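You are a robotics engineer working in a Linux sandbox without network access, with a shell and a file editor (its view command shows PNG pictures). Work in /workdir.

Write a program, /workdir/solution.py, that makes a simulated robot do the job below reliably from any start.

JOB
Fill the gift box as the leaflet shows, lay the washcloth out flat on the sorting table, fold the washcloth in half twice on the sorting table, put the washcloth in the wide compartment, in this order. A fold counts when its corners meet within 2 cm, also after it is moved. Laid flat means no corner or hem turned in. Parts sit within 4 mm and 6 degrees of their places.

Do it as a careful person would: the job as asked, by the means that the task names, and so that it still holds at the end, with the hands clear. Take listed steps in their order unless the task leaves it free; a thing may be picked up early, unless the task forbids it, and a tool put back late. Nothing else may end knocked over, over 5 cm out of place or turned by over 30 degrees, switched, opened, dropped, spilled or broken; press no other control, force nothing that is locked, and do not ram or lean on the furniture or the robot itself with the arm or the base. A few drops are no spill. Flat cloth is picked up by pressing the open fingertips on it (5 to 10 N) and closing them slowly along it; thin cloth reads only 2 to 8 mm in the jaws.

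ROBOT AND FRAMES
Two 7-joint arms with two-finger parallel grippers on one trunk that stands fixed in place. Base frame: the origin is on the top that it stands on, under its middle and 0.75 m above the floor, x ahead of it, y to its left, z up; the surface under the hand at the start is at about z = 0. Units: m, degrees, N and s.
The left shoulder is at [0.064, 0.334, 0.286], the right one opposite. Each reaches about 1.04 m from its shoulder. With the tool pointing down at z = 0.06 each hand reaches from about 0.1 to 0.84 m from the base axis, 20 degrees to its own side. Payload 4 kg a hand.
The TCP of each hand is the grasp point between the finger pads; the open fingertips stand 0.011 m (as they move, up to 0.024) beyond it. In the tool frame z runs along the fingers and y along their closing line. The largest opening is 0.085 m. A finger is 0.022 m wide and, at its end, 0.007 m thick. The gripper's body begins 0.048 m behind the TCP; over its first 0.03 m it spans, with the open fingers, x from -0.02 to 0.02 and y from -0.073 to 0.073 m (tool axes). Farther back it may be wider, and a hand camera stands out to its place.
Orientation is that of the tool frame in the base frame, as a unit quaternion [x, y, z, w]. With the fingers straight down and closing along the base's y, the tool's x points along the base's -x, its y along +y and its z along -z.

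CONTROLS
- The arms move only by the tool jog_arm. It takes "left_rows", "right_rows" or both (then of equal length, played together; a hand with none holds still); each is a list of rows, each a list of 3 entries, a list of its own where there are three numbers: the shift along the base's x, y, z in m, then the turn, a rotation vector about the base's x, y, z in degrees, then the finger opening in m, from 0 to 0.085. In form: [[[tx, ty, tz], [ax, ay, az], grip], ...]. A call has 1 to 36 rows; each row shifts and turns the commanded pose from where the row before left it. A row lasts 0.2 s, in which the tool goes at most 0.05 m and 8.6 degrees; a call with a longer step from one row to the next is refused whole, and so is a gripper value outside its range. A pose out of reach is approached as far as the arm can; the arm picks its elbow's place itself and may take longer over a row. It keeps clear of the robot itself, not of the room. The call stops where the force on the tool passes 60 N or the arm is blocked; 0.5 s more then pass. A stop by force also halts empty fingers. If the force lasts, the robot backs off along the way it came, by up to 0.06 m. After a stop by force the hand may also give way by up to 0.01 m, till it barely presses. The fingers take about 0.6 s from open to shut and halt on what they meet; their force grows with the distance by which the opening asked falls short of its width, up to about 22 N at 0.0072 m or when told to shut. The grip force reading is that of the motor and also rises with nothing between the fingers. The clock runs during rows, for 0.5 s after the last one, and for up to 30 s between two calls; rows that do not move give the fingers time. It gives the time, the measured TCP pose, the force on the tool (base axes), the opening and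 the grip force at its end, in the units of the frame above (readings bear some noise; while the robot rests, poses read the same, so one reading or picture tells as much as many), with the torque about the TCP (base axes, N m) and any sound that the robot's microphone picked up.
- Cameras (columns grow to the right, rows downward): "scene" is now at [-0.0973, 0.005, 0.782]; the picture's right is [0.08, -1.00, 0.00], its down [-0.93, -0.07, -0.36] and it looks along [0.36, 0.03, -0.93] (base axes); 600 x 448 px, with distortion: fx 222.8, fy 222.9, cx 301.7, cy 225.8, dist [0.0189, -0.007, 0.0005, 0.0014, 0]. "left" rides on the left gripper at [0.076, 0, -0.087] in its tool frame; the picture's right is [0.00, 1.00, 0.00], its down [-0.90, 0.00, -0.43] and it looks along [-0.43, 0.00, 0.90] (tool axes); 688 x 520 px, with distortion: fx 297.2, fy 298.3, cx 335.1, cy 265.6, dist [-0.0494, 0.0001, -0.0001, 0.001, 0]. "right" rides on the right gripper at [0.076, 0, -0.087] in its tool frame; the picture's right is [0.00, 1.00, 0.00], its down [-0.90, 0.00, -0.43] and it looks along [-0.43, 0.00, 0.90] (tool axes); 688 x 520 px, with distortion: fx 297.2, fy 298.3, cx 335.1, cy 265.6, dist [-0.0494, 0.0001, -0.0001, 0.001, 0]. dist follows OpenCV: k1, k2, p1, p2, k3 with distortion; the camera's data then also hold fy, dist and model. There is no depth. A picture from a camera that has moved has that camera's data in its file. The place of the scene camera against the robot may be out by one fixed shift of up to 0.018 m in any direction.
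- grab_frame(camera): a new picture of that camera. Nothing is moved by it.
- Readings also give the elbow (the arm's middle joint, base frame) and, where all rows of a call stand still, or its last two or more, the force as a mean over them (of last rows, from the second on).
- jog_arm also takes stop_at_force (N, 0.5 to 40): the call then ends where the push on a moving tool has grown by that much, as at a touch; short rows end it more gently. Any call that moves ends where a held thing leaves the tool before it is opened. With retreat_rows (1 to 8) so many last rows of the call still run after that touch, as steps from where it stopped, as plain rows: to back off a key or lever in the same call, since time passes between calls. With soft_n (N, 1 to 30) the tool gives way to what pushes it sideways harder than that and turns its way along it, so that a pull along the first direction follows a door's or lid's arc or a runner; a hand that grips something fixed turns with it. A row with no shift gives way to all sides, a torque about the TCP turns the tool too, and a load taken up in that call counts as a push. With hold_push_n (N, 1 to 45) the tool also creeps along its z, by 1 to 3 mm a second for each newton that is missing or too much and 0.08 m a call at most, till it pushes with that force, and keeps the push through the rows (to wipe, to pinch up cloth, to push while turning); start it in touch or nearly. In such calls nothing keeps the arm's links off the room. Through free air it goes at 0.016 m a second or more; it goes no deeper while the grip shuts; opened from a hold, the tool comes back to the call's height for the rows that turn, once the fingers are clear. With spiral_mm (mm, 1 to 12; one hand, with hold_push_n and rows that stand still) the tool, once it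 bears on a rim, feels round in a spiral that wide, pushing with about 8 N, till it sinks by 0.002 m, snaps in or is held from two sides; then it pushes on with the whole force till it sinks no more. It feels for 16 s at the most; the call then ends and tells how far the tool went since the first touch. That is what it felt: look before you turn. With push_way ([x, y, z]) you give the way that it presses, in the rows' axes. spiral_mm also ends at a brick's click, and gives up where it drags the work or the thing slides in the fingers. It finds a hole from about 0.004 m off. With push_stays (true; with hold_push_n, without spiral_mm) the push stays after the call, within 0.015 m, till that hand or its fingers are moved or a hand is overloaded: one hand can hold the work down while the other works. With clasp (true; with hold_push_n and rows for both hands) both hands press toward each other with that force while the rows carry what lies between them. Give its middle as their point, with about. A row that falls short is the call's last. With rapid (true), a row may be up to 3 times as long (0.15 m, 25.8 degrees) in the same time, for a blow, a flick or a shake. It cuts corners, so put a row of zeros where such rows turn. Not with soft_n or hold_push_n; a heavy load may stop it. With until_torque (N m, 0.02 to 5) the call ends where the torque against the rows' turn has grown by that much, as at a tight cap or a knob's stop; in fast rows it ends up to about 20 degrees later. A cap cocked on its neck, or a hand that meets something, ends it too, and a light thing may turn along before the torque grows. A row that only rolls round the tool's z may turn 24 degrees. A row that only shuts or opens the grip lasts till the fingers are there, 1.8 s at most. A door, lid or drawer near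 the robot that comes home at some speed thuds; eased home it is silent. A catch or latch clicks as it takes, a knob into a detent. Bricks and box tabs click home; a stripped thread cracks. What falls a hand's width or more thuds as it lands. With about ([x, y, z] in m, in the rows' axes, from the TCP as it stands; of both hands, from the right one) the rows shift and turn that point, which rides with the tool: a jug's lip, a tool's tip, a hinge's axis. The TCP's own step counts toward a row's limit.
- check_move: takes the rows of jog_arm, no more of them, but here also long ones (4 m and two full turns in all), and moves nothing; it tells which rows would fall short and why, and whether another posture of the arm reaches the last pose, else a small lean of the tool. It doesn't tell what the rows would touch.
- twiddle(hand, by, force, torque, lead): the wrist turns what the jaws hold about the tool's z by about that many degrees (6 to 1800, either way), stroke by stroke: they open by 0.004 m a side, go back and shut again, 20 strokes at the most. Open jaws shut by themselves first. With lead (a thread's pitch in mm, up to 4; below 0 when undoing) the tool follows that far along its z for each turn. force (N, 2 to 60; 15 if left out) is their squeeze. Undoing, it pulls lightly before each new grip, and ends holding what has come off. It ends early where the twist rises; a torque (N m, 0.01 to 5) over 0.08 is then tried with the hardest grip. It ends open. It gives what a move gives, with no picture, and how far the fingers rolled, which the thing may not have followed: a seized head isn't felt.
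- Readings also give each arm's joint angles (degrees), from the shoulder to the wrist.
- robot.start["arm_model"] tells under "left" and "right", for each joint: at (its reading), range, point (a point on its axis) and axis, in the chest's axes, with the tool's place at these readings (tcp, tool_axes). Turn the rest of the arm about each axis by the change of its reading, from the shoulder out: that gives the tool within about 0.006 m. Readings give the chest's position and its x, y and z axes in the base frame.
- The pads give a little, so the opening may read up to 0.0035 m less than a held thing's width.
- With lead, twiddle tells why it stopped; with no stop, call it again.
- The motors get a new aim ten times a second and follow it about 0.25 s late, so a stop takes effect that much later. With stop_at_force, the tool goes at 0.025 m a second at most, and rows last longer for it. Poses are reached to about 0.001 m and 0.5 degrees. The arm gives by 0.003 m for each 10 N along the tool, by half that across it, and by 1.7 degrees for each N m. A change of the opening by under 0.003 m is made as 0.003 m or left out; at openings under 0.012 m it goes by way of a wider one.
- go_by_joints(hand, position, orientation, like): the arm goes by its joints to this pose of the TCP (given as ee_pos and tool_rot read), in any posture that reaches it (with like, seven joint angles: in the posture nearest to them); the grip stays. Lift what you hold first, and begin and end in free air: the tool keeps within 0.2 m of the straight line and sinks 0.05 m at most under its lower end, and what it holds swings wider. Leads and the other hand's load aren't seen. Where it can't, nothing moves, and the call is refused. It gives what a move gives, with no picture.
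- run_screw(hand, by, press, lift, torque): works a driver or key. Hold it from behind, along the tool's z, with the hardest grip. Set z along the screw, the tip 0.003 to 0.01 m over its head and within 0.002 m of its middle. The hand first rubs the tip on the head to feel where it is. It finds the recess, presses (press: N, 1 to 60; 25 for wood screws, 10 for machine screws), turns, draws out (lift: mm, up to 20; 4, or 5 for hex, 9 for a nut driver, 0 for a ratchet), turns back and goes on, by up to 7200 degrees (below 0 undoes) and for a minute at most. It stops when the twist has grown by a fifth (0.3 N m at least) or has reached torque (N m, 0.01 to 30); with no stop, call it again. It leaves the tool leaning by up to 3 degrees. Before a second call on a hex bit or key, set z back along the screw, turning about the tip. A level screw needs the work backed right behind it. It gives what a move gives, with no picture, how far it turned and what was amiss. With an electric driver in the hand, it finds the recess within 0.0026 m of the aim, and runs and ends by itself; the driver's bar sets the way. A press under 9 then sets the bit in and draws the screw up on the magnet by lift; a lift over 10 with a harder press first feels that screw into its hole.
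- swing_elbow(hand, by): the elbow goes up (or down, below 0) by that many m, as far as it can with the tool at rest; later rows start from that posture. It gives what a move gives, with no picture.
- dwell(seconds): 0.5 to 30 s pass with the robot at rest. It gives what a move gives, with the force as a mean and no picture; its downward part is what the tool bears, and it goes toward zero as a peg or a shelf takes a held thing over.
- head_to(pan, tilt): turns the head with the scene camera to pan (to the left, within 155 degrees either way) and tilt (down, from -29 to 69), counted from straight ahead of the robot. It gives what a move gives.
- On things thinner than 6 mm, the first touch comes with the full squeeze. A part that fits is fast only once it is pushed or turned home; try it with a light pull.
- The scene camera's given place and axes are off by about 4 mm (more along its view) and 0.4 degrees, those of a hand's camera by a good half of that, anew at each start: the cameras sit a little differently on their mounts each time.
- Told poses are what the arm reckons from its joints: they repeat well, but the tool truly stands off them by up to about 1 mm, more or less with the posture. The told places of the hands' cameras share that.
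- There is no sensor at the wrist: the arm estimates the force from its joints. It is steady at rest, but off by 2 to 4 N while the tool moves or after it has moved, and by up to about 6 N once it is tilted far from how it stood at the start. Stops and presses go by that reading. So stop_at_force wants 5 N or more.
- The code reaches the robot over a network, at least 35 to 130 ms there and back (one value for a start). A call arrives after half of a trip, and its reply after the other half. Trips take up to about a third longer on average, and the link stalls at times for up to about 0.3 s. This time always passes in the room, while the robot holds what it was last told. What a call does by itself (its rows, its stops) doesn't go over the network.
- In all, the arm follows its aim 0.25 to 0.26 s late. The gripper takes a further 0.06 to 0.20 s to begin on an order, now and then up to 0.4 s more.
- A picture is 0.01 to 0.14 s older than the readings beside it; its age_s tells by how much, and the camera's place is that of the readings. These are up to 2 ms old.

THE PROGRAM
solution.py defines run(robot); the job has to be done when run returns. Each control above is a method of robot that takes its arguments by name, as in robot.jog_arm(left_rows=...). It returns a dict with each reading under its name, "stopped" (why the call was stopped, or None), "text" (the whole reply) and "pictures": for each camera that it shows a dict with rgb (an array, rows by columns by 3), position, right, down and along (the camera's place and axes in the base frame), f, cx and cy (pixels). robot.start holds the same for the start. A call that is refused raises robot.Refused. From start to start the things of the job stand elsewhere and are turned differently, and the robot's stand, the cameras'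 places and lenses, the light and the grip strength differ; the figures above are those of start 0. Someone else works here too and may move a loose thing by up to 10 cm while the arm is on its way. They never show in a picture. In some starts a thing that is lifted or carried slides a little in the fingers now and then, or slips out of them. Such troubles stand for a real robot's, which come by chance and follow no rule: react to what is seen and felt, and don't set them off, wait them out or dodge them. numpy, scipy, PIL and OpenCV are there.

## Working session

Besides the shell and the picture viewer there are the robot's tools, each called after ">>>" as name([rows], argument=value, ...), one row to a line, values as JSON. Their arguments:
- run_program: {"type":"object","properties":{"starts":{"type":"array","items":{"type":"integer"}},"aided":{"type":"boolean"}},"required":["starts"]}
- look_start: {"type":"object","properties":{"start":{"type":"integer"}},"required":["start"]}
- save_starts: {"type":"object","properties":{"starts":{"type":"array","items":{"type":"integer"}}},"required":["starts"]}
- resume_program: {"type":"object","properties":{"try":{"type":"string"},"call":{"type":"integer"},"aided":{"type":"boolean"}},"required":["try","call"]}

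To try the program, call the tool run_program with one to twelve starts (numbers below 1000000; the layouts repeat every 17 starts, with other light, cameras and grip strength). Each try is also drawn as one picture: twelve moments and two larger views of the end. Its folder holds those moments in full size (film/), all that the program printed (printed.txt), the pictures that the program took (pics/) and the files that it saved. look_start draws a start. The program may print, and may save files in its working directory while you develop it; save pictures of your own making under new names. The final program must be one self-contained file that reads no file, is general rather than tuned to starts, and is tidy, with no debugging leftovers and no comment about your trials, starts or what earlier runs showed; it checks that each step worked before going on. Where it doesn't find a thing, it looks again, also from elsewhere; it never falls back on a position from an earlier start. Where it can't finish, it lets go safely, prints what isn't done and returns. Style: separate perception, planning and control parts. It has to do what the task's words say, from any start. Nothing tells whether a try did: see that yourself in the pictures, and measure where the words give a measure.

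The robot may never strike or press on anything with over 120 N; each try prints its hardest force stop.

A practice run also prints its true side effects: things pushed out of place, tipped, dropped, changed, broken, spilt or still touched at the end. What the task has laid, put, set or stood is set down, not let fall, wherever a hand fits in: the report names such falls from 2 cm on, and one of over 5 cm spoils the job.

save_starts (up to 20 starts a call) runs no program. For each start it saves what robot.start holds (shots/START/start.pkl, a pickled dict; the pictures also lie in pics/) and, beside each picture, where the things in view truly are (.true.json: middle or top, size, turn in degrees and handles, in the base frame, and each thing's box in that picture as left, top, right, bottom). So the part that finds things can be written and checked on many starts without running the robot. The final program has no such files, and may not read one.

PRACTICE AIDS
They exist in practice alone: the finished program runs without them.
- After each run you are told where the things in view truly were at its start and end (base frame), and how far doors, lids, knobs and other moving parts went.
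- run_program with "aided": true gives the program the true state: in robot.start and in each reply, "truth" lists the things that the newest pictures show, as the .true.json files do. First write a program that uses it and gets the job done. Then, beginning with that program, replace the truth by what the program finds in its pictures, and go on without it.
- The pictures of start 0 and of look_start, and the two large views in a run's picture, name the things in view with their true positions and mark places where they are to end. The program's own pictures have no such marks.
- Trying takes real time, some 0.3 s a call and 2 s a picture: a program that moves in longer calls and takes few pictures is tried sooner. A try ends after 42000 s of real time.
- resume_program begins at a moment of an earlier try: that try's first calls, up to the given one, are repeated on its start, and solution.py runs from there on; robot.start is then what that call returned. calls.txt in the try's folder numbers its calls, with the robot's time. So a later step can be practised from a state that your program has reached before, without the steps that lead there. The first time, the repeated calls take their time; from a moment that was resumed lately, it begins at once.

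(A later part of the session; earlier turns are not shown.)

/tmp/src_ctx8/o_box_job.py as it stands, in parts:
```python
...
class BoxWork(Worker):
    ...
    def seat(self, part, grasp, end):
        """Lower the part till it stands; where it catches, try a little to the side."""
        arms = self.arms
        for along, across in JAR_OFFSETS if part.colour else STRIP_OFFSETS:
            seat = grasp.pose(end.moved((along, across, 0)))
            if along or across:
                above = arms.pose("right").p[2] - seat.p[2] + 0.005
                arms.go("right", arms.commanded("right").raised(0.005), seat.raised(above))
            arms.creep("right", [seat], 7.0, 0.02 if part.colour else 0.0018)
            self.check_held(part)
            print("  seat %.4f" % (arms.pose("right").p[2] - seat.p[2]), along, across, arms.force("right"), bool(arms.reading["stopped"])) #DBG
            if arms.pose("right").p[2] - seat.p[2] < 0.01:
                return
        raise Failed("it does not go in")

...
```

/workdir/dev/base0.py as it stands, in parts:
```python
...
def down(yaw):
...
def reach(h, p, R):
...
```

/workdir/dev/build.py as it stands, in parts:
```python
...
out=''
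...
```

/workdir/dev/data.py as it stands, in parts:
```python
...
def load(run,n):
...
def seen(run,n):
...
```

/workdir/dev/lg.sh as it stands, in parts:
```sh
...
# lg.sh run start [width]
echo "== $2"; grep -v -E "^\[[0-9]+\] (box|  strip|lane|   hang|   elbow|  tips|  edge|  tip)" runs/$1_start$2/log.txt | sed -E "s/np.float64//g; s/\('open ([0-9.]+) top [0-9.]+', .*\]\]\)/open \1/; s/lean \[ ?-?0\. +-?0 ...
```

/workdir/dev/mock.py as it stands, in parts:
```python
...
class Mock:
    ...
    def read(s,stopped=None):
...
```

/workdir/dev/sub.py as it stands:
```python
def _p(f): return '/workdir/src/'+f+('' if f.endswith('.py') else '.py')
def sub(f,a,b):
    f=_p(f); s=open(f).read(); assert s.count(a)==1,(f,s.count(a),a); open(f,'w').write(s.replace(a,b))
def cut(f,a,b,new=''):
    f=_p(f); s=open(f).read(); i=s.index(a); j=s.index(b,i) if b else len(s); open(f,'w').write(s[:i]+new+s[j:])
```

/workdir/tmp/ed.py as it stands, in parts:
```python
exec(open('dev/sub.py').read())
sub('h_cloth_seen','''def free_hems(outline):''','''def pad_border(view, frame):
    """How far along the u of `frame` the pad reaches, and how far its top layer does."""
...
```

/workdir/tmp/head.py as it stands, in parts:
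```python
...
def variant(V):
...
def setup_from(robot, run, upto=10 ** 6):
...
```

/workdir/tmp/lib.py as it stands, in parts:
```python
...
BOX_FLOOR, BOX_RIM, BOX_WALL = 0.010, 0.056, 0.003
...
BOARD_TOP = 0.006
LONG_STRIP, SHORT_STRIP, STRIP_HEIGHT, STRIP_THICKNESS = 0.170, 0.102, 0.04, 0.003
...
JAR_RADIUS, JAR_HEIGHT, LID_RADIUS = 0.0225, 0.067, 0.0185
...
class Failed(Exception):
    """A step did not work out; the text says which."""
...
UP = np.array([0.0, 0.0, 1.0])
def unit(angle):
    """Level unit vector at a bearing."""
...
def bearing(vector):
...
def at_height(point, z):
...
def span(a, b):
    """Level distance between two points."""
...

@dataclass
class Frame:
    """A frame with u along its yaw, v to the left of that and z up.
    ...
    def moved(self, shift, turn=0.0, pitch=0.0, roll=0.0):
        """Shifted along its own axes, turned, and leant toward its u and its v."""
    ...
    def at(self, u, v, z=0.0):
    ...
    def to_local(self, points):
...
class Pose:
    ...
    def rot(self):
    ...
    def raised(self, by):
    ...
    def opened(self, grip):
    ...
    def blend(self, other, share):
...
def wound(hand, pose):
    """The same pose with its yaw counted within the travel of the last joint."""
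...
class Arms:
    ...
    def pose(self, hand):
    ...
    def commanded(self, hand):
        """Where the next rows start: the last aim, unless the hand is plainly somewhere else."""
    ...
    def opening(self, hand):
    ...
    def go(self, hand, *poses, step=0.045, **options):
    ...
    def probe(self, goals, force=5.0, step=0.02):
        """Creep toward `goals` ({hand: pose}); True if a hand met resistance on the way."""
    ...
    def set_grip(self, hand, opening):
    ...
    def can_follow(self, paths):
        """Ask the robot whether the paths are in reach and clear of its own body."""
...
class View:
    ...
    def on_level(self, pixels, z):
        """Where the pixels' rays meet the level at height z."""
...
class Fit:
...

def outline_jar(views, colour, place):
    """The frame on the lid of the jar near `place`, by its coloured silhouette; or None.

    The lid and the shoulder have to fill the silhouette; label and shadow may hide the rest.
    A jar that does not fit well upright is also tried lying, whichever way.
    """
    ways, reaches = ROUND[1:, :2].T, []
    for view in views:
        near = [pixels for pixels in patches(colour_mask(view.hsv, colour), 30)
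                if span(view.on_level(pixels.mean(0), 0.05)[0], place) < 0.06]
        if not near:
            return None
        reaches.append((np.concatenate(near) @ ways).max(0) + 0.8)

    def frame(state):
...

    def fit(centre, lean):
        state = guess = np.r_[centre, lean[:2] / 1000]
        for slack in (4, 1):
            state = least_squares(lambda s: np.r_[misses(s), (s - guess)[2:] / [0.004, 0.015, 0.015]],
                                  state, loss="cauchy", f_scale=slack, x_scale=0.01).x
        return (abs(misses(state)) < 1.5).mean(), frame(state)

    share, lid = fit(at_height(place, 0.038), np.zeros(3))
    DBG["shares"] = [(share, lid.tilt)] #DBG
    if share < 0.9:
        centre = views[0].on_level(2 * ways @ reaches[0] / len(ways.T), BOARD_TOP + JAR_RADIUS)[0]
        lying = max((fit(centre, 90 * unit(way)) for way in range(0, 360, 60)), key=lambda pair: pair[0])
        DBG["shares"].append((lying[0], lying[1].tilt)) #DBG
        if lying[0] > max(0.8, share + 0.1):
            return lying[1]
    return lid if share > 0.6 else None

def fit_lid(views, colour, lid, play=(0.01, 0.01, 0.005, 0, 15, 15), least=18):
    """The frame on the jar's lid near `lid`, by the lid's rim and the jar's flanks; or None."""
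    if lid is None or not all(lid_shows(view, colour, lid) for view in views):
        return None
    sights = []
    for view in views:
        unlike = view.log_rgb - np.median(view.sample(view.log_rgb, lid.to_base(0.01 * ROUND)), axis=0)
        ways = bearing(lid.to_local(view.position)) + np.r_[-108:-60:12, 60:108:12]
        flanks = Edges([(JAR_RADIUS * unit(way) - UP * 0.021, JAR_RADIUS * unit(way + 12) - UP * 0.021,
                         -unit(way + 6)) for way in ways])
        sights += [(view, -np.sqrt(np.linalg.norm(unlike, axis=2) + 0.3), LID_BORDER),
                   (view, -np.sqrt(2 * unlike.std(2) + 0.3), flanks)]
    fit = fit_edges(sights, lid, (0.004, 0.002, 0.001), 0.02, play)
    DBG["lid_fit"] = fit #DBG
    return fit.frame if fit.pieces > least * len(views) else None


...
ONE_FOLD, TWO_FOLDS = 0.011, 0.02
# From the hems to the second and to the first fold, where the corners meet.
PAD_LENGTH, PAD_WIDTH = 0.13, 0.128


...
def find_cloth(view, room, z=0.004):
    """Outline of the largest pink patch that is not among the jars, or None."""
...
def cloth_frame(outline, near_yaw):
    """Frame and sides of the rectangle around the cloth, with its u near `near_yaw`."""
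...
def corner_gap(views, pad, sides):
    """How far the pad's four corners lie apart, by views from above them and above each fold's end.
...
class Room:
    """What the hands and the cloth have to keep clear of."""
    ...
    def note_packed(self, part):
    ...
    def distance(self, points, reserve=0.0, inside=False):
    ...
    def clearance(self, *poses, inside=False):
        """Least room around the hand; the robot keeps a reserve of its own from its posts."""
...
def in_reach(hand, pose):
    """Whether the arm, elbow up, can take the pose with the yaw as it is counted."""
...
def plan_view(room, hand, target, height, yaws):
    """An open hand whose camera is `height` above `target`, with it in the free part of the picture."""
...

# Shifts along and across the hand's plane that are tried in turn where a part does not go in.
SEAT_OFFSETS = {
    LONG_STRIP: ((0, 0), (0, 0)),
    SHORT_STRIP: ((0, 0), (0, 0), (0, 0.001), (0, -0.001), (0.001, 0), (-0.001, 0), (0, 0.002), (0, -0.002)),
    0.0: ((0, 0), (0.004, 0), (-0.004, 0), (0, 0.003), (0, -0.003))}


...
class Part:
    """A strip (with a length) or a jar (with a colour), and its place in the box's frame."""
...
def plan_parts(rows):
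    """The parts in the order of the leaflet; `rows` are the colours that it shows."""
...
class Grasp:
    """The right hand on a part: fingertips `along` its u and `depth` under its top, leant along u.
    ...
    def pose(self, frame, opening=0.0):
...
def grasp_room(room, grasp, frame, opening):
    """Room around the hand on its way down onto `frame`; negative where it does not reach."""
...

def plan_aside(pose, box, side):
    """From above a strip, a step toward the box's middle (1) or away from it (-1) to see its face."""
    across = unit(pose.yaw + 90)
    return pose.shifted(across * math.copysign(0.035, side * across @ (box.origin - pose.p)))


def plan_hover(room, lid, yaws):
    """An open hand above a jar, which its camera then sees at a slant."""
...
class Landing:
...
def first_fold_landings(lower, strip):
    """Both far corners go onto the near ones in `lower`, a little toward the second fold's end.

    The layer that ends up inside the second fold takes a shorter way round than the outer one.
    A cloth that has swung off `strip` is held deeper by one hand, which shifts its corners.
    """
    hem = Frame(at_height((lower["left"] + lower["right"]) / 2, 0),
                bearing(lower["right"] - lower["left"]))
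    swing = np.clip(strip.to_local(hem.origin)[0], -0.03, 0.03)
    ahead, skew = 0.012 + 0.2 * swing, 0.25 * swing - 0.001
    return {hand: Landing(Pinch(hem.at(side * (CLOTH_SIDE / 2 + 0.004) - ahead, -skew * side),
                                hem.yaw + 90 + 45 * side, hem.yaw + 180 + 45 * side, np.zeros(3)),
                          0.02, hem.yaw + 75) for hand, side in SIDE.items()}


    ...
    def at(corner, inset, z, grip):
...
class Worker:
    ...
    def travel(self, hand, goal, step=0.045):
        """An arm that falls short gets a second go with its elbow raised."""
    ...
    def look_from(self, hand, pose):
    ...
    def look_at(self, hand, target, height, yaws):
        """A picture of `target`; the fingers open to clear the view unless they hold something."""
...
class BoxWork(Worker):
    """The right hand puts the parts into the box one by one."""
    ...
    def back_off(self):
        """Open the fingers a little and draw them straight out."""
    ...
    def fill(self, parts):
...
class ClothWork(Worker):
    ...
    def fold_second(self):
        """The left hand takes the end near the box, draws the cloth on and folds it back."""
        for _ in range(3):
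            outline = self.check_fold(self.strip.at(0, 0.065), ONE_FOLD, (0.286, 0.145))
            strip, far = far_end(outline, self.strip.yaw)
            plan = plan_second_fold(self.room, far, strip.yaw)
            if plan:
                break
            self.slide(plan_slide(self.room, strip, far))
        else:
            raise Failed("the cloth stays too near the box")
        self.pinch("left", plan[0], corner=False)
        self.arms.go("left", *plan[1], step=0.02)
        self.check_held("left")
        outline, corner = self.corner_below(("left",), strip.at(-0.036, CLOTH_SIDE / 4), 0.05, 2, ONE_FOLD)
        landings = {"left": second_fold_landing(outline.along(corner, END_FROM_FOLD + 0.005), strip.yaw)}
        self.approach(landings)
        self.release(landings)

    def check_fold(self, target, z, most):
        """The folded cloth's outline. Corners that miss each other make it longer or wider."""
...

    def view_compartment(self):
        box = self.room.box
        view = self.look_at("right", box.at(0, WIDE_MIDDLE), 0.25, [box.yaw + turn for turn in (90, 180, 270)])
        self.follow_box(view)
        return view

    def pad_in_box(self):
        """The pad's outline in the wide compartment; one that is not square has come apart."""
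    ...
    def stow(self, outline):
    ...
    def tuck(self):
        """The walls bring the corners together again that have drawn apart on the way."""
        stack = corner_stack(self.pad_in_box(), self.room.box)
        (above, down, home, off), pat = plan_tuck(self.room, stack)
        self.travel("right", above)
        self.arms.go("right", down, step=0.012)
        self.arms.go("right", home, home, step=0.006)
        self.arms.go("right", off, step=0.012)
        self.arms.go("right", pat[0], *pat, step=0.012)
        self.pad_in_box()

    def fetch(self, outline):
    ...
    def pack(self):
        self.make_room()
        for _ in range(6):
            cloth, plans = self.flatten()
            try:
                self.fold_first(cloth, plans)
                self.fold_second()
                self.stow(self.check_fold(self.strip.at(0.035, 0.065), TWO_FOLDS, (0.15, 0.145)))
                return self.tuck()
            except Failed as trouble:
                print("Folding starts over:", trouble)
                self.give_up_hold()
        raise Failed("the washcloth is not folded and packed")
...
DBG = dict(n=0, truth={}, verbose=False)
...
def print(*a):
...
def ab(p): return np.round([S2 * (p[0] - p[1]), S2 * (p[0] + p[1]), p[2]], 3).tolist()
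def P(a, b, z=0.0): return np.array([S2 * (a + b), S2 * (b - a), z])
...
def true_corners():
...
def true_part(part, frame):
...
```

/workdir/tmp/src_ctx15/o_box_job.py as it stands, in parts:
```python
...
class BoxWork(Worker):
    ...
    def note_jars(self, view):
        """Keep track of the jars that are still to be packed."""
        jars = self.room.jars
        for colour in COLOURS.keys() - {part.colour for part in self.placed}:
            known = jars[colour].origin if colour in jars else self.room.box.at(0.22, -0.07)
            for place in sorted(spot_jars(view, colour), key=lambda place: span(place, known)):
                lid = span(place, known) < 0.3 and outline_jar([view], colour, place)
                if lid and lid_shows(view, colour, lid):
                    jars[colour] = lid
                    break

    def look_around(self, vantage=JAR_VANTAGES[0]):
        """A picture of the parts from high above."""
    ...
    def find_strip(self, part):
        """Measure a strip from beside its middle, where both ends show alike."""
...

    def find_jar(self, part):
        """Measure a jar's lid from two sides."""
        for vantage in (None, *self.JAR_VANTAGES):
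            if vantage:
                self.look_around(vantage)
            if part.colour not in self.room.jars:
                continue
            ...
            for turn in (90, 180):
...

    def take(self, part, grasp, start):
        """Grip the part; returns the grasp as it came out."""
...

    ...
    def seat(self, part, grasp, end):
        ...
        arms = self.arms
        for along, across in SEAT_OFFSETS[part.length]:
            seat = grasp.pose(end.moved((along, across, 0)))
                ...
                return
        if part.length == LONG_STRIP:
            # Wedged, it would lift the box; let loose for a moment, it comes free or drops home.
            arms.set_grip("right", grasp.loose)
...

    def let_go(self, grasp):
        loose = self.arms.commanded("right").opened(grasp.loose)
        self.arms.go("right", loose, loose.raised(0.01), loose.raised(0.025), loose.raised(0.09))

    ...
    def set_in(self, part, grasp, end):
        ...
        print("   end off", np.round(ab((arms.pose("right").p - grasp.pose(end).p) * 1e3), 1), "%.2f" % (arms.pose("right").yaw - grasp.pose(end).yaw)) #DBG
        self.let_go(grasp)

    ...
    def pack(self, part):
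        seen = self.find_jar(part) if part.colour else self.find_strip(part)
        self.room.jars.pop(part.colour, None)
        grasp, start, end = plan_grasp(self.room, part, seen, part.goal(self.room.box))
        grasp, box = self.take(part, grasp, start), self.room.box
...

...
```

```bash
cd /workdir; python3 - <<'E'
exec(open('dev/sub.py').read())
sub('f_parts','def outline_jar(views, colour, place):','def outline_jar(views, colour, place, lying=False):')
sub('f_parts','''    A jar that does not fit well upright is also tried lying, whichever way.
''','''    A `lying` one is tried pointing all ways.
''')
cut('f_parts','    share, lid = fit(at_height(place, 0.038)','def fit_lid','''    if lying:
        centre = views[0].on_level(2 * ways @ reaches[0] / len(ways.T), BOARD_TOP + JAR_RADIUS)[0]
        share, lid = max((fit(centre, 90 * unit(way)) for way in range(0, 360, 60)),
                         key=lambda pair: pair[0])
        DBG["share"] = share #DBG
        return lid if share > 0.8 and abs(lid.tilt - 90) < 25 else None
    share, lid = fit(at_height(place, 0.038), np.zeros(3))
    return lid if share > 0.6 else None


''')
cut('k_box_plan','# Shifts along and across','@dataclass\nclass Part','''# Shifts along and across the hand's plane that are tried in turn where a part does not go in.
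STRIP_OFFSETS = ((0, 0), (0, 0))
JAR_OFFSETS = ((0, 0), (0.004, 0), (-0.004, 0), (0, 0.003), (0, -0.003))


''')
sub('o_box_job','in SEAT_OFFSETS[part.length]:','in JAR_OFFSETS if part.colour else STRIP_OFFSETS:')
sub('o_box_job','''        if part.length == LONG_STRIP:
            # Wedged, it would''','''        if part.length:
            # A wedged strip would''')
sub('o_box_job','''                lid = span(place, known) < 0.3 and outline_jar([view], colour, place)
''','''                lid = span(place, known) < 0.3 and (outline_jar([view], colour, place)
                                                    or outline_jar([view], colour, place, lying=True))
''')
cut('o_box_job','    def find_jar','    def take(','''    def find_jar(self, colour):
        """Measure a jar's lid from two sides."""
        for vantage in (None, *self.JAR_VANTAGES):
            if vantage:
                self.look_around(vantage)
            if colour not in self.room.jars:
                continue
            views, place = [], self.room.jars[colour].at(0, 0, -0.01)
            for turn in (90, 180):
                yaws = [self.room.box.yaw + turn + half for half in (0, 180)]
                views.append(self.look_from("right", plan_hover(self.room, at_height(place, 0.073), yaws)))
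                lid = fit_lid(views, colour, outline_jar(views, colour, place))
                print("  lid", lid and (true_part(Part(colour + " jar", 0, colour=colour), lid), DBG["lid_fit"].pieces)) #DBG
                place = lid.origin if lid else place
            if lid and lid.tilt < 5:
                return fit_lid(views, colour, Frame(lid.origin, 0.0), (0.01, 0.01, 0.005, 0, 0, 0)) or lid
            lid = outline_jar(views, colour, place, lying=True) or lid
            print("  lying?", lid and true_part(Part(colour + " jar", 0, colour=colour), lid), DBG.get("share")) #DBG
            if lid:
                return lid
        raise Failed(f"the {colour} jar is not in sight")

    def stand_up(self, lid):
        """Take a jar that has fallen over by its body and set it down on the board; returns where."""
        arms = self.arms
        for grasp, poses, end in plan_rightings(self.room, lid):
            above = poses[0].opened(grasp.wide).raised(0.09)
            if arms.can_follow({"right": [above.raised(0.06), *poses]}):
                print("  righting", grasp, [(ab(p.tip), round(p.yaw), ab(p.lean)) for p in (poses[0], poses[-1])], end.tilt) #DBG
                break
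        else:
            raise Failed("it has fallen over where the hand does not get at it")
        self.travel("right", above.raised(0.06))
        arms.go("right", above.raised(-0.045))
        arms.probe({"right": above.raised(-0.09)}, force=8.0)
        arms.set_grip("right", 0.0)
        print("  gripped", arms.opening("right"), arms.pose("right").p - poses[0].p) #DBG
        if abs(arms.opening("right") - grasp.width) > 0.004:
            raise Failed("it is not in the fingers")
        arms.go("right", *poses[1:-1], step=0.025)
        arms.probe({"right": poses[-1].raised(-0.01)}, force=7.0)
        print("  down", arms.pose("right").p - poses[-1].p) #DBG
        arms.set_grip("right", grasp.wide)
        self.let_go(grasp.wide)
        return end

    def get_jar_ready(self, colour):
        for _ in range(4):
            lid = self.find_jar(colour)
            del self.room.jars[colour]
            if lid.tilt < 60:
                return lid
            self.room.jars[colour] = self.stand_up(lid)
        raise Failed("it does not stay upright")

''')
sub('o_box_job','''        arms.set_grip("right", grasp.wide)
        self.let_go(grasp.wide)
''','''        self.let_go(grasp.wide)
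''')
sub('o_box_job','''    def let_go(self, grasp):
        loose = self.arms.commanded("right").opened(grasp.loose)''','''    def let_go(self, opening):
        loose = self.arms.commanded("right").opened(opening)''')
s=open('src/o_box_job.py').read().replace('self.let_go(grasp)','self.let_go(grasp.loose)'); open('src/o_box_job.py','w').write(s)
sub('o_box_job','''self.find_jar(part) if part.colour else self.find_strip(part)
        self.room.jars.pop(part.colour, None)
''','''self.get_jar_ready(part.colour) if part.colour else self.find_strip(part)
''')
sub('k_box_plan','def plan_aside','''def plan_rightings(room, lid):
    """Ways to stand up the jar that lies at `lid`: the grasp, the poses and the jar's new frame.

    The hand leans one way to take it and the other way to set it down. Where it cannot lean
    enough, it first lays the jar down across the arm's reach.
    """
    box, spots = room.box, [room.box.at(u, v) for u in (0.22, 0.27, 0.17) for v in (-0.05, -0.1)]
    spots = [spot for spot in spots if room.distance(spot + UP * 0.04) > 0.06]
    standing = [Frame(spot + UP * (BOARD_TOP + JAR_HEIGHT), yaw)
                for spot in spots for yaw in range(0, 360, 30)]
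    lying = [Frame(spot + UP * (BOARD_TOP + JAR_RADIUS), box.yaw + turn, 90 * unit(box.yaw - 90))
             .moved((0, 0, JAR_HEIGHT / 2)) for spot in spots for turn in (90, 270)]
    for (ends, lean), side in itertools.product(
            ((standing, 45), (standing, 55), (standing, 65), (lying, 75), (lying, 90)), (1, -1)):
        grasp = Grasp(side * 0.007, 0.04, side * lean, 2 * JAR_RADIUS, 0.06)
        start = replace(lid, yaw=bearing(lid.lean) + 90 - 90 * side)
        if grasp_room(room, grasp, start, grasp.wide) < 0.001:
            continue
        first = grasp.pose(start)
        for end in sorted(ends, key=lambda end: abs(grasp.pose(end).yaw - first.yaw)):
            last = grasp.pose(end)
            turning = [first.raised(0.11).blend(last.raised(0.11), share) for share in np.linspace(0, 1, 6)]
            if (last.rot[2, 2] < -0.3 and grasp_room(room, grasp, end, grasp.wide) > 0.001
                    and all(in_reach("right", pose) for pose in turning) and room.clearance(*turning) > 0.02):
                yield grasp, [first, *turning, last.raised(0.02), last], end


def plan_aside''')
E
cat > tmp/right.py <<'E'
exec(open('/workdir/dev/data.py').read())
import builtins,re,time; print=builtins.print
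for a0,b0 in ((0.528,-0.065),(0.478,-0.115)):
  room=Room(); room.box=box=Frame(P(a0,b0),-45); room.leaflet=Frame(np.array([0.394,-0.023,0])-unit(49)*0.0965,-41)
  for k,(u,v) in enumerate(((-.057,-.06),(0,-.06),(.057,-.06),(-.057,-.115),(0,-.115))): room.jars[k]=Frame(box.at(u,v,0.077),0)
  for u,v,z in ((0.14,-0.08,.0285),(0.2,-0.02,.0285),(0.3,-0.1,.0285),(0.2,0.1,.0285),(0.36,0,.0225),(0,0.05,.0325),(0.03,0.0,.0325),(-0.14,-0.05,0.0225),(0.05,0.2,0.0225)):
    out=[];t0=time.time()
    for way in range(0,360,45):
        lid=Frame(box.at(u,v,z),0,90*unit(way-45)).moved((0,0,.0335))
        p=next(plan_rightings(room,lid),None)
        out.append(p and '%+d:%d'%(p[0].lean,p[1][-1].yaw-p[1][0].yaw))
    print(u,v,out,'%.1fs'%((time.time()-t0)/8))
E
python3 tmp/right.py
```

```text
0.14 -0.08 ['-45:-14', '+45:0', '+90:180', '+75:135', '+75:90', '+90:45', '+75:0', '+45:0'] 0.0s
0.2 -0.02 ['-55:-15', '+45:0', '+45:-14', '+45:0', '-65:-45', '+45:0', '+45:-14', '+45:0'] 0.1s
0.3 -0.1 ['-65:-14', '-55:0', '+45:-14', '+45:0', '+45:-15', '+45:0', '+45:14', '-55:0'] 0.1s
0.2 0.1 ['-55:-15', '-55:0', '+45:-14', '+45:0', '+45:-15', '+45:0', '+45:-14', '+45:0'] 0.1s
0.36 0 ['+75:-89', '+75:225', '-55:14', '-55:0', '-55:-45', '-55:0', '-55:-14', '-65:0'] 0.1s
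0 0.05 ['+45:-15', '-55:0', '+45:-14', '-55:0', '+75:90', '+90:45', '-65:-14', '-55:0'] 0.1s
0.03 0.0 [None, None, '+75:180', None, None, None, '+75:0', None] 0.0s
-0.14 -0.05 [None, None, None, None, None, None, None, None] 0.0s
0.05 0.2 ['+90:-89', '-55:0', '-55:14', '+75:135', '+90:90', '+90:45', '-55:-14', '+90:-44'] 0.1s
0.14 -0.08 ['-45:-14', '+45:0', '+90:180', '+75:135', '+75:90', '+90:45', '+75:0', '+45:0'] 0.0s
0.2 -0.02 ['-45:-14', '+45:0', '+45:14', '+45:0', '-65:-75', '+45:0', '+45:-14', '+45:0'] 0.0s
0.3 -0.1 ['-55:-45', '+45:0', '+45:14', '+45:0', '+45:-14', '+45:0', '+45:14', '+45:0'] 0.0s
0.2 0.1 ['+45:-15', '+45:0', '+45:14', '+45:0', '-55:-15', '-55:0', '+45:-14', '+45:0'] 0.1s
0.36 0 ['-65:-45', '-65:0', '-55:14', '-55:0', '-55:-45', '-55:0', '-55:-14', '-55:0'] 0.2s
0 0.05 ['+45:-15', '-55:0', '+45:14', '-55:0', '+90:90', '+90:45', None, '-55:0'] 0.1s
0.03 0.0 [None, None, '+75:180', None, None, None, '+90:0', None] 0.0s
-0.14 -0.05 [None, None, None, None, None, None, None, None] 0.0s
0.05 0.2 ['+90:-89', '-55:0', '-55:14', '-55:0', '+90:90', '+90:45', '-55:-14', '+90:-44'] 0.1s
```

```bash
cd /workdir; cat > tmp/r31.py <<'E'

def run(robot):
    arms, room, _ = setup_from(robot, '118_start164', 49)
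    w = BoxWork(arms, room)
    parts = plan_parts([["pink", "yellow", "green"], ["purple", "orange", "blue"]])
    for p in parts[:-1]: room.note_packed(p); w.placed.append(p)
    memo = []
    orig = plan_rightings
    def spy(room, lid):
        for x in orig(room, lid): memo[:] = x; yield x
    globals()['plan_rightings'] = spy
    def truth():
        t = DBG['truth']['blue jar'][0]; return ab(t['centre']), t['tilt']
    try:
        for case in variant(eval(open('/workdir/tmp/jobs').read())):
            if case:
                grasp, poses, end = memo
                w.travel("right", poses[-1].opened(0.06).raised(0.1)); arms.go("right", poses[-1].opened(0.06), step=0.02); arms.set_grip("right", 0.0)
                arms.go("right", *poses[::-1][1:], step=0.025); w.let_go(0.06)
                room.jars.pop("blue", None); lid = w.find_jar("blue"); del room.jars["blue"]
                u, v, z, way = case; g = Grasp(0.007, 0.035, 90, 0.045, 0.06)
                a = g.pose(replace(lid, yaw=bearing(lid.lean))); b = g.pose(Frame(room.box.at(u, v, z), way - 45, 90 * unit(way - 45)).moved((0, 0, 0.0335)))
                if not in_reach("right", a) or not in_reach("right", b): a, b = (wound("right", replace(q, yaw=q.yaw + 180)) for q in (a, b))
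                w.travel("right", a.opened(0.06).raised(0.1)); arms.go("right", a.opened(0.06), step=0.02); arms.set_grip("right", 0.0)
                arms.go("right", a.raised(0.12), b.raised(0.12), b.raised(0.01)); arms.probe({"right": b.raised(-0.005)}); w.let_go(0.06)
                print('CASE', case)
            try:
                lid = w.get_jar_ready("blue"); print('READY', truth(), arms.reading['t'])
            except Failed as e:
                print('FAILED', e, truth()); break
        w.fill(parts[-1:])
    except Exception:
        import traceback; print('CRASH', traceback.format_exc()[-600:])
E
echo 0 > tmp/count; echo '[[None,(0.27,-0.08,0.0285,0),(0.15,-0.08,0.0285,180),(0,0.05,0.0325,90)]]' > tmp/jobs; cat tmp/head.py tmp/r31.py | python3 dev/build.py -
```

```text
(no output)
```

>>> resume_program(try="118_start164", call=179, aided=true)

```text
start 164: the program ran to its end; ended at 351 s after 22 calls; force stops 0; side effects: none; picture: runs/123_start164/film.png
truly, at the start (base frame, m): long strip middle [0.566, -0.481, 0.028], turned -45.0 degrees; short strip middle [0.495, -0.551, 0.028], turned -45.0 degrees; short strip middle [0.531, -0.516, 0.028], turned -45.0 degrees; pink jar middle [0.453, -0.597, 0.04], turned -7.0 degrees; yellow jar middle [0.453, -0.704, 0.04], turned -57.0 degrees; green jar middle [0.4, -0.544, 0.04], turned -32.0 degrees; purple jar middle [0.347, -0.598, 0.04], turned -107.0 degrees; orange jar middle [0.525, -0.655, 0.04], turned -140.0 degrees; blue jar middle [0.4, -0.651, 0.04], turned -82.0 degrees; washcloth middle [0.112, -0.118, 0.021], its own corners [[0.148, -0.15, 0.003], [0.105, -0.043, 0.007], [0.041, -0.136, 0.032], [0.122, -0.224, 0.003]], 28% lying open; sorting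 table top [0.362, -0.189, 0.0], turned -45.0 degrees; wide compartment top [0.365, -0.381, 0.01], turned -45.0 degrees; gift leaflet middle [0.394, -0.023, 0.133], turned -41.0 degrees; gift box middle [0.328, -0.419, 0.031], turned -45.0 degrees; gift board middle [0.407, -0.498, 0.01], turned -45.0 degrees
truly, at the end (base frame, m): long strip middle [0.266, -0.481, 0.03], turned -45.0 degrees; short strip middle [0.286, -0.502, 0.03], turned -135.0 degrees; short strip middle [0.245, -0.461, 0.03], turned -135.0 degrees; pink jar middle [0.245, -0.421, 0.043], turned -7.0 degrees; yellow jar middle [0.285, -0.463, 0.044], turned -57.0 degrees; green jar middle [0.326, -0.503, 0.044], turned -33.0 degrees; purple jar middle [0.207, -0.459, 0.043], turned -109.0 degrees; orange jar middle [0.248, -0.5, 0.043], turned -146.0 degrees; blue jar middle [0.347, -0.576, 0.029], turned -10.0 degrees; washcloth middle [0.112, -0.118, 0.021], its own corners [[0.148, -0.15, 0.003], [0.105, -0.043, 0.007], [0.041, -0.136, 0.032], [0.122, -0.224, 0.003]], 28% lying open; sorting table top [0.362, -0.189, 0.0], turned -45.0 degrees; wide compartment top [0.366, -0.381, 0.01], turned -45.0 degrees; gift board middle [0.407, -0.498, 0.01], turned -45.0 degrees; gift box middle [0.328, -0.419, 0.031], turned -45.0 degrees; teal t-shirt middle [0.607, -0.788, 0.037], its own corners (two of the hem, then the upper outer ends) [[0.662, -0.845, 0.002], [0.603, -0.801, 0.001], [0.638, -0.688, 0.001], [0.586, -0.885, 0.001]], the middle of its top edge [0.557, -0.72, 0.005], 19% lying open; gift leaflet middle [0.394, -0.023, 0.133], turned -41.0 degrees
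truly, parts that move: right drawer of the table slides from 0 (shut) to 310 (open) mm: 0 at the start, 0 to 0 on the way, 0 at the end
```

```bash
cd /workdir; cat $(ls -d runs/*/ | tail -1)/log.txt | sed 's/np.float64//g' | cut -c1-260 | tail -70
```

```text
[0]   strip [0.239, -0.039, 0.0] [0.051 0.031 0.027]
[0] [None, (0.27, -0.08, 0.0285, 0), (0.15, -0.08, 0.0285, 180), (0, 0.05, 0.0325, 90)]
[2]   lid ('[0.3, -7.5, 15.5] y0.0 t90/41.7@138', 23)
[3]   lid ('[-1.3, -0.8, -0.7] y0.0 t90/96.2@127', 38)
[3]   lying? [-0.3, -0.8, -0.2] y0.0 t90/92.0@126 0.9791666666666666
[3]   righting Grasp(along=0.007, depth=0.04, lean=45, width=0.045, wide=0.06) [([0.727, -0.089, 0.02], 81, [27.466, -38.081, 0.0]), ([0.741, -0.108, 0.03], 90, [-31.82, 31.82, 0.0])] 0.0
[3]   gripped 0.0443 [-0.00018433 -0.00079837  0.00039876]
[3]   down [-8.15280171e-06 -2.87019620e-04 -4.94149459e-04]
[4]   lid ('[0.2, -1.7, 3.5] y0.0 t0/1.6@-40', 26)
[5]   lid ('[-0.2, -2.0, 2.2] y0.0 t0/2.7@-100', 46)
[5] READY ([0.747, -0.113, 0.04], 0) 340.6
[5]    jog right t 350.7 [0.727, -0.087, 0.149] goal [0.717, -0.075, 0.036] yaw 83/81 F [2.  0.5 2.2] op 0.0 stopped in row 17 (right hand): the held thing left the tool; the commanded pose is now the measured one
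[5] CRASH Traceback (most recent call last):
  File "solution.py", line 2667, in run
    arms.go("right", *poses[::-1][1:], step=0.025); w.let_go(0.06)
    ~~~~~~~^^^^^^^^^^^^^^^^^^^^^^^^^^^^^^^^^^^^^^^
  File "solution.py", line 328, in go
    self.move({hand: list(poses)}, step, **options)
    ~~~~~~~~~^^^^^^^^^^^^^^^^^^^^^^^^^^^^^^^^^^^^^^
  File "solution.py", line 312, in move
    raise Stopped(trouble)
<run_path>.Stopped: stopped in row 17 (right hand): the held thing left the tool; the commanded pose is now the measured one
```

```bash
cd /workdir; python3 - <<'E'
s=open('tmp/r31.py').read()
a=s.index("            if case:\n"); b=s.index("            try:\n                lid = w.get")
body=s[a:b].split("\n")[1:-1]
s=s[:a]+"            if case:\n              try:\n"+"\n".join(body)+"\n              except Failed as e: print('setup', e); w.back_off()\n"+s[b:]
s=s.replace("print('FAILED', e, truth()); break","print('FAILED', e, truth()); w.back_off(); lid = w.get_jar_ready('blue'); print('READY', truth())")
open('tmp/r31.py','w').write(s)
E
echo 0 > tmp/count; echo '[[None,(0.27,-0.08,0.0285,0),(0.27,-0.08,0.0285,0),(0.15,-0.08,0.0285,180),(0,0.05,0.0325,90),(0.2,0.09,0.0285,200)]]' > tmp/jobs; cat tmp/head.py tmp/r31.py | python3 dev/build.py -
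```

```text
(no output)
```

>>> resume_program(try="118_start164", call=179, aided=true)

```text
start 164: the program ran to its end; ended at 753 s after 220 calls; force stops 0; side effects: none; picture: runs/124_start164/film.png
truly, at the start (base frame, m): long strip middle [0.566, -0.481, 0.028], turned -45.0 degrees; short strip middle [0.495, -0.551, 0.028], turned -45.0 degrees; short strip middle [0.531, -0.516, 0.028], turned -45.0 degrees; pink jar middle [0.453, -0.597, 0.04], turned -7.0 degrees; yellow jar middle [0.453, -0.704, 0.04], turned -57.0 degrees; green jar middle [0.4, -0.544, 0.04], turned -32.0 degrees; purple jar middle [0.347, -0.598, 0.04], turned -107.0 degrees; orange jar middle [0.525, -0.655, 0.04], turned -140.0 degrees; blue jar middle [0.4, -0.651, 0.04], turned -82.0 degrees; washcloth middle [0.112, -0.118, 0.021], its own corners [[0.148, -0.15, 0.003], [0.105, -0.043, 0.007], [0.041, -0.136, 0.032], [0.122, -0.224, 0.003]], 28% lying open; sorting table top [0.362, -0.189, 0.0], turned -45.0 degrees; wide compartment top [0.365, -0.381, 0.01], turned -45.0 degrees; gift leaflet middle [0.394, -0.023, 0.133], turned -41.0 degrees; gift box middle [0.328, -0.419, 0.031], turned -45.0 degrees; gift board middle [0.407, -0.498, 0.01], turned -45.0 degrees
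truly, at the end (base frame, m): long strip middle [0.266, -0.481, 0.03], turned -45.0 degrees; short strip middle [0.286, -0.502, 0.03], turned -135.0 degrees; short strip middle [0.245, -0.461, 0.03], turned -135.0 degrees; pink jar middle [0.245, -0.421, 0.043], turned -7.0 degrees; yellow jar middle [0.285, -0.463, 0.043], turned -57.0 degrees; green jar middle [0.326, -0.503, 0.043], turned -33.0 degrees; purple jar middle [0.207, -0.459, 0.043], turned -109.0 degrees; orange jar middle [0.248, -0.5, 0.043], turned -146.0 degrees; blue jar middle [0.288, -0.541, 0.043], turned -176.0 degrees; washcloth middle [0.112, -0.118, 0.021], its own corners [[0.148, -0.15, 0.003], [0.105, -0.043, 0.007], [0.041, -0.136, 0.032], [0.122, -0.224, 0.003]], 28% lying open; sorting table top [0.362, -0.189, 0.0], turned -45.0 degrees; wide compartment top [0.366, -0.382, 0.01], turned -45.0 degrees; gift box middle [0.328, -0.419, 0.031], turned -45.0 degrees; gift board middle [0.407, -0.498, 0.01], turned -45.0 degrees; gift leaflet middle [0.394, -0.023, 0.133], turned -41.0 degrees; teal t-shirt middle [0.606, -0.788, 0.036], its own corners (two of the hem, then the upper outer ends) [[0.662, -0.845, 0.002], [0.603, -0.801, 0.001], [0.638, -0.688, 0.001], [0.586, -0.885, 0.001]], the middle of its top edge [0.557, -0.72, 0.005], 19% lying open
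```

```bash
cd /workdir; cat $(ls -d runs/*/ | tail -1)/log.txt | sed 's/np.float64//g; s/Grasp(along=//; s/depth=0.04, //; s/, width=0.045, wide=0.06)//' | cut -c1-200 | tail -n +9 | grep -v "  lid"
```

```text
[5] READY ([0.746, -0.112, 0.04], 0) 341.4
[8]   lying? [-0.3, -0.8, -0.5] y0.0 t90/92.5@127 0.9791666666666666
[8] CASE (0.27, -0.08, 0.0285, 0)
[11]   lying? [0.1, -0.7, 0.1] y0.0 t90/94.1@0 0.9375
[11]   righting -0.007, lean=-65 [([0.789, -0.144, 0.018], 135, [-29.118, -0.021, 0.0]), ([0.808, -0.167, 0.031], 120, [62.785, -16.823, 0.0])] 0.0
[11]   gripped 0.0443 [-0.00058382  0.00044597 -0.00072252]
[11]   down [-0.00068357  0.00021424  0.02079701]
[13] READY ([0.799, -0.165, 0.04], 0) 412.4
[16]   lying? [-0.4, -0.9, 0.2] y0.0 t90/93.1@-0 0.9791666666666666
[16] CASE (0.27, -0.08, 0.0285, 0)
[19]   lying? [0.3, -0.9, 1.0] y0.0 t90/92.8@0 1.0
[19]   righting -0.007, lean=-65 [([0.791, -0.143, 0.018], 135, [-27.824, -0.192, 0.0]), ([0.808, -0.167, 0.031], 120, [62.785, -16.823, 0.0])] 0.0
[19]   gripped 0.0443 [-1.39172150e-04 -5.55004296e-06  8.18796387e-05]
[19]   down [-0.00018357 -0.00088576  0.00039701]
[21] READY ([0.799, -0.165, 0.04], 0) 483.2
[24]   lying? [-0.0, -0.2, -0.9] y0.0 t90/95.2@0 1.0
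[24]    jog right t 516.2 [0.725, -0.144, 0.162] goal [0.68, -0.144, 0.052] yaw 249/315 F [ 0.2 -0.6  1.1] op 0.0 stopped in row 18 (right hand): the held thing left the tool; the commanded pose is no
[24] setup stopped in row 18 (right hand): the held thing left the tool; the commanded pose is now the measured one
[27]   lying? [0.4, 0.0, 0.5] y0.0 t90/87.7@89 1.0
[27]   righting 0.007, lean=45 [([0.71, -0.172, 0.019], 44, [-0.733, -42.665, 0.0]), ([0.751, -0.105, 0.03], 30, [11.647, 43.467, 0.0])] 0.0
[27]   gripped 0.0447 [-0.0004285   0.00034517  0.00154165]
[27]   down [ 0.00039537 -0.00048409  0.00010585]
[29] READY ([0.747, -0.115, 0.04], 0) 554.9
[32]   lying? [0.0, -0.0, -0.1] y0.0 t90/90.8@89 1.0
[32] CASE (0, 0.05, 0.0325, 90)
[37]   lying? [-0.0, -0.5, -0.0] y0.0 t90/87.6@89 1.0
[37]   righting 0.007, lean=45 [([0.528, -0.023, 0.022], 44, [-0.666, -42.594, 0.0]), ([0.751, -0.105, 0.03], 30, [11.647, 43.467, 0.0])] 0.0
[37]   gripped 0.0441 [ 5.27599998e-05  2.58307265e-04 -5.13205975e-05]
[37]   down [0.00189537 0.00021591 0.00070585]
[39] READY ([0.748, -0.115, 0.04], 0) 635.0
[44]   lying? [-0.0, -0.2, -0.4] y0.0 t90/92.1@90 1.0
[44] CASE (0.2, 0.09, 0.0285, 200)
[47]   lying? [-1.5, -0.9, -1.3] y0.0 t78/82.5@197 1.0
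[47]   righting 0.007, lean=45 [([0.739, 0.03, 0.025], 152, [35.888, 10.927, 0.0]), ([0.689, -0.117, 0.03], 150, [-43.467, -11.647, 0.0])] 0.0
[47]   gripped 0.0443 [0.00059187 0.00027822 0.00026201]
[47]   down [ 0.00014366 -0.00023943 -0.00029415]
[49] READY ([0.694, -0.115, 0.04], 0) 722.5
[49] blue jar t 722.5
[52]   grasp blue jar 0.0, depth=0.016, lean=0, width=0.037, wide=0.0544) yaws 0 0 room 0.0120 0.0057
[53]   gripped 0.038 [ 0.6 -1.   1.7]
[54]   box (array([ 0.1, -0.5,  0. ]), '-0.08', 54)
[54]   above [-0.3, 0.1, 0.3] y0.0 t0/0.2@-90 op 0.0380
[54]    trim [0. 0. 0.] 0.00 -> [0.  0.  0.4] 0.00
[54]   seat -0.0003 0 0 [ 0.7  0.5 -0.1] False
[54]    end off [ 0.   0.5 -0.3] -0.04
[55]   box (array([ 0.2, -0.2,  0. ]), '-0.01', 67)
[55]   placed [-0.1, 0.0, -0.5] y0.0 t0/0.0@45 True [-0.2  0.9  0. ]
```

```bash
cd /workdir; python3 - <<'E'
exec(open('dev/sub.py').read())
sub('k_box_plan','last.raised(0.02), last], end','last.raised(0.006), last], end')
sub('k_cloth_plan','ahead, skew = 0.012 + 0.2 * swing, 0.25 * swing - 0.001','ahead, skew = 0.011 + 0.2 * swing, 0.25 * swing - 0.004')
sub('k_cloth_plan','- ahead, -skew * side),','- ahead, 0.001 - skew * side),')
sub('p_cloth_job','END_FROM_FOLD + 0.005','END_FROM_FOLD + 0.0025')
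sub('p_cloth_job','''    def view_compartment(self):''','''    def check_corners(self, hand, outline, yaw, z):
        """Look straight down on the pad's corners and on the end of each of its folds."""
        middle, sides = cloth_frame(outline, yaw)
        pad, views = middle.moved((*(-sides / 2), z)), []
        yaws = [yaw + turn for turn in (180, 90, 270)]
        for u, v in ((-0.005, 0.012), (sides[0], 0.03), (0.035, sides[1])):
            views.append(self.look_at(hand, pad.at(u, v), 0.165, yaws))
            yaws = [self.arms.pose(hand).yaw]
        gap = corner_gap(views, pad, sides)
        C = pad.to_local(true_corners())[DBG.get("order") or [0, 1, 2, 3]] * 1e3; pickle.dump((pad.origin, pad.yaw, sides, C, hand), open("g%03d.pkl" % DBG["n"], "wb")) #DBG
        print("  GAP", hand, "%.0f true %.0f" % (gap * 1e3, np.linalg.norm((C[:, None] - C)[..., :2], axis=2).max()), (DBG["gap"] * 1e3).round(1), "u", C[:, 0].round(), "v", C[:, 1].round()) #DBG
        if hand == "left": self.look_at(hand, pad.at(-0.04, 0.012), 0.165, yaws) #DBG
        return #DBG
        if gap > CORNER_GAP:
            raise Failed("the corners do not meet")

    def view_compartment(self):''')
sub('p_cloth_job','''        self.arms.go("right", pat[0], *pat, step=0.012)
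        self.pad_in_box()
''','''        self.arms.go("right", pat[0], *pat, step=0.012)
        self.check_corners("right", self.pad_in_box(), self.room.box.yaw - 90, BOX_FLOOR + TWO_FOLDS - 0.002)
''')
sub('p_cloth_job','''                self.stow(self.check_fold(self.strip.at(0.035, 0.065), TWO_FOLDS, (0.15, 0.145)))
''','''                outline = self.check_fold(self.strip.at(0.035, 0.065), TWO_FOLDS, (0.15, 0.145))
                self.check_corners("left", outline, self.strip.yaw, TWO_FOLDS)
                self.stow(outline)
''')
sub('h_cloth_seen','PAD_LENGTH, PAD_WIDTH = 0.13, 0.128\n','PAD_LENGTH, PAD_WIDTH = 0.13, 0.13\nCORNER_GAP = 0.019\n')
E
cat > tmp/pv.py <<'E'
exec(open('/workdir/dev/data.py').read())
import builtins,re,time; print=builtins.print
for d in sorted(glob.glob('runs/118_*')+glob.glob('runs/113_*')):
    N=[int(re.match(r'\[(\d+)',l).group(1)) for l in open(d+'/log.txt') if 'FOLD rect' in l]
    if len(N)<2: continue
    run,n=d[5:],N[-1]; v=seen(run,n); T={}
    for f in sorted(glob.glob(d+'/v*.pkl'))[:n]:
        for t in pickle.load(open(f,'rb'))['truth'] or []: T[t['name']]=t
    room=Room(); L,B=T['gift leaflet'],T['gift box']
    room.leaflet = Frame(at_height(L['centre'], 0) - unit(L['yaw'] + 90) * 0.0965, L['yaw']); room.box=box=Frame(at_height(B['centre'],0),B['yaw'])
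    for k,(a,b) in enumerate(((-.057,-.06),(0,-.06),(.057,-.06))): room.jars[k]=Frame(box.at(a,b,0.077),0)
    o=find_cloth(v,room,0.02); out=[]
    for hand,(mid,sides),z in (('left',cloth_frame(o,L['yaw']),0.02),('right',(Frame(box.at(-0.016,0.07),-135),np.array([.14,.135])),0.028)):
        pad=mid.moved((*(-sides/2),z)); yaws=[pad.yaw+t for t in (180,90,270)]
        for a,b in ((-0.005,0.012),(sides[0],0.03),(0.035,sides[1]))+(((-0.04,0.012),) if hand=='left' else ()):
            try: p=plan_view(room,hand,pad.at(a,b),0.165,yaws); yaws=[p.yaw]; out.append('%d/%d'%(p.yaw-pad.yaw,np.linalg.norm(p.lean)))
            except Failed: out.append('X')
    print(run,out)
E
python3 tmp/pv.py
```

```text
113_start152 ['180/0', '180/0', '180/0', '180/5', '180/0', '180/0', '180/0']
113_start153 ['180/0', '180/0', '180/0', '180/0', '180/0', '180/0', '180/0']
113_start154 ['180/0', '180/0', '180/0', '180/5', '180/0', '180/0', '180/0']
113_start157 ['90/0', '90/0', '90/0', '90/5', '180/0', '180/5', '180/0']
113_start158 ['180/0', '180/0', '180/0', '180/5', '180/0', '180/0', '180/0']
113_start159 ['180/0', '180/0', '180/0', '180/0', '180/0', '180/0', '180/0']
113_start160 ['180/0', '180/0', '180/0', '180/0', '180/0', '180/0', '180/0']
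113_start161 ['180/0', '180/0', '180/0', '180/5', '180/0', '180/0', '180/0']
113_start162 ['180/0', '180/0', '180/0', '180/5', '180/0', '180/0', '180/0']
113_start163 ['180/0', '180/0', '180/0', '180/5', '180/0', '180/0', '180/0']
118_start165 ['180/0', '180/0', '180/0', '180/5', '180/0', '180/0', '180/0']
118_start166 ['180/0', '180/0', '180/0', '180/0', '180/0', '180/0', '180/0']
118_start167 ['180/0', '180/0', '180/0', '180/5', '180/0', '180/0', '180/0']
118_start168 ['180/0', '180/0', '180/0', '180/0', '180/0', '180/0', '180/0']
118_start169 ['180/0', '180/0', '180/0', '180/5', '180/0', '180/0', '180/0']
118_start171 ['180/0', '180/0', '180/0', '180/10', '180/0', '180/0', '180/0']
118_start172 ['180/0', '180/0', '180/0', '180/0', '180/0', '180/0', '180/0']
118_start173 ['89/0', '89/0', '90/0', '90/25', '180/0', '180/5', '180/0']
118_start174 ['180/0', '180/0', '180/0', '180/0', '180/0', '180/5', '180/0']
118_start175 ['180/0', '180/0', '180/0', '180/0', '180/0', '180/0', '180/0']
```

```bash
cd /workdir; python3 - <<'E'
exec(open('dev/sub.py').read())
sub('p_cloth_job','''        if hand == "left": self.look_at(hand, pad.at(-0.04, 0.012), 0.165, yaws) #DBG
''','''        with suppress(Failed): hand == "left" and self.look_at(hand, pad.at(-0.04, 0.012), 0.165, yaws) #DBG
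''')
E
python3 dev/build.py dev; python3 -m pyflakes solution.py 2>/dev/null | head; python3 -c "import ast;ast.parse(open('solution.py').read())"
```

```text
(no output)
```

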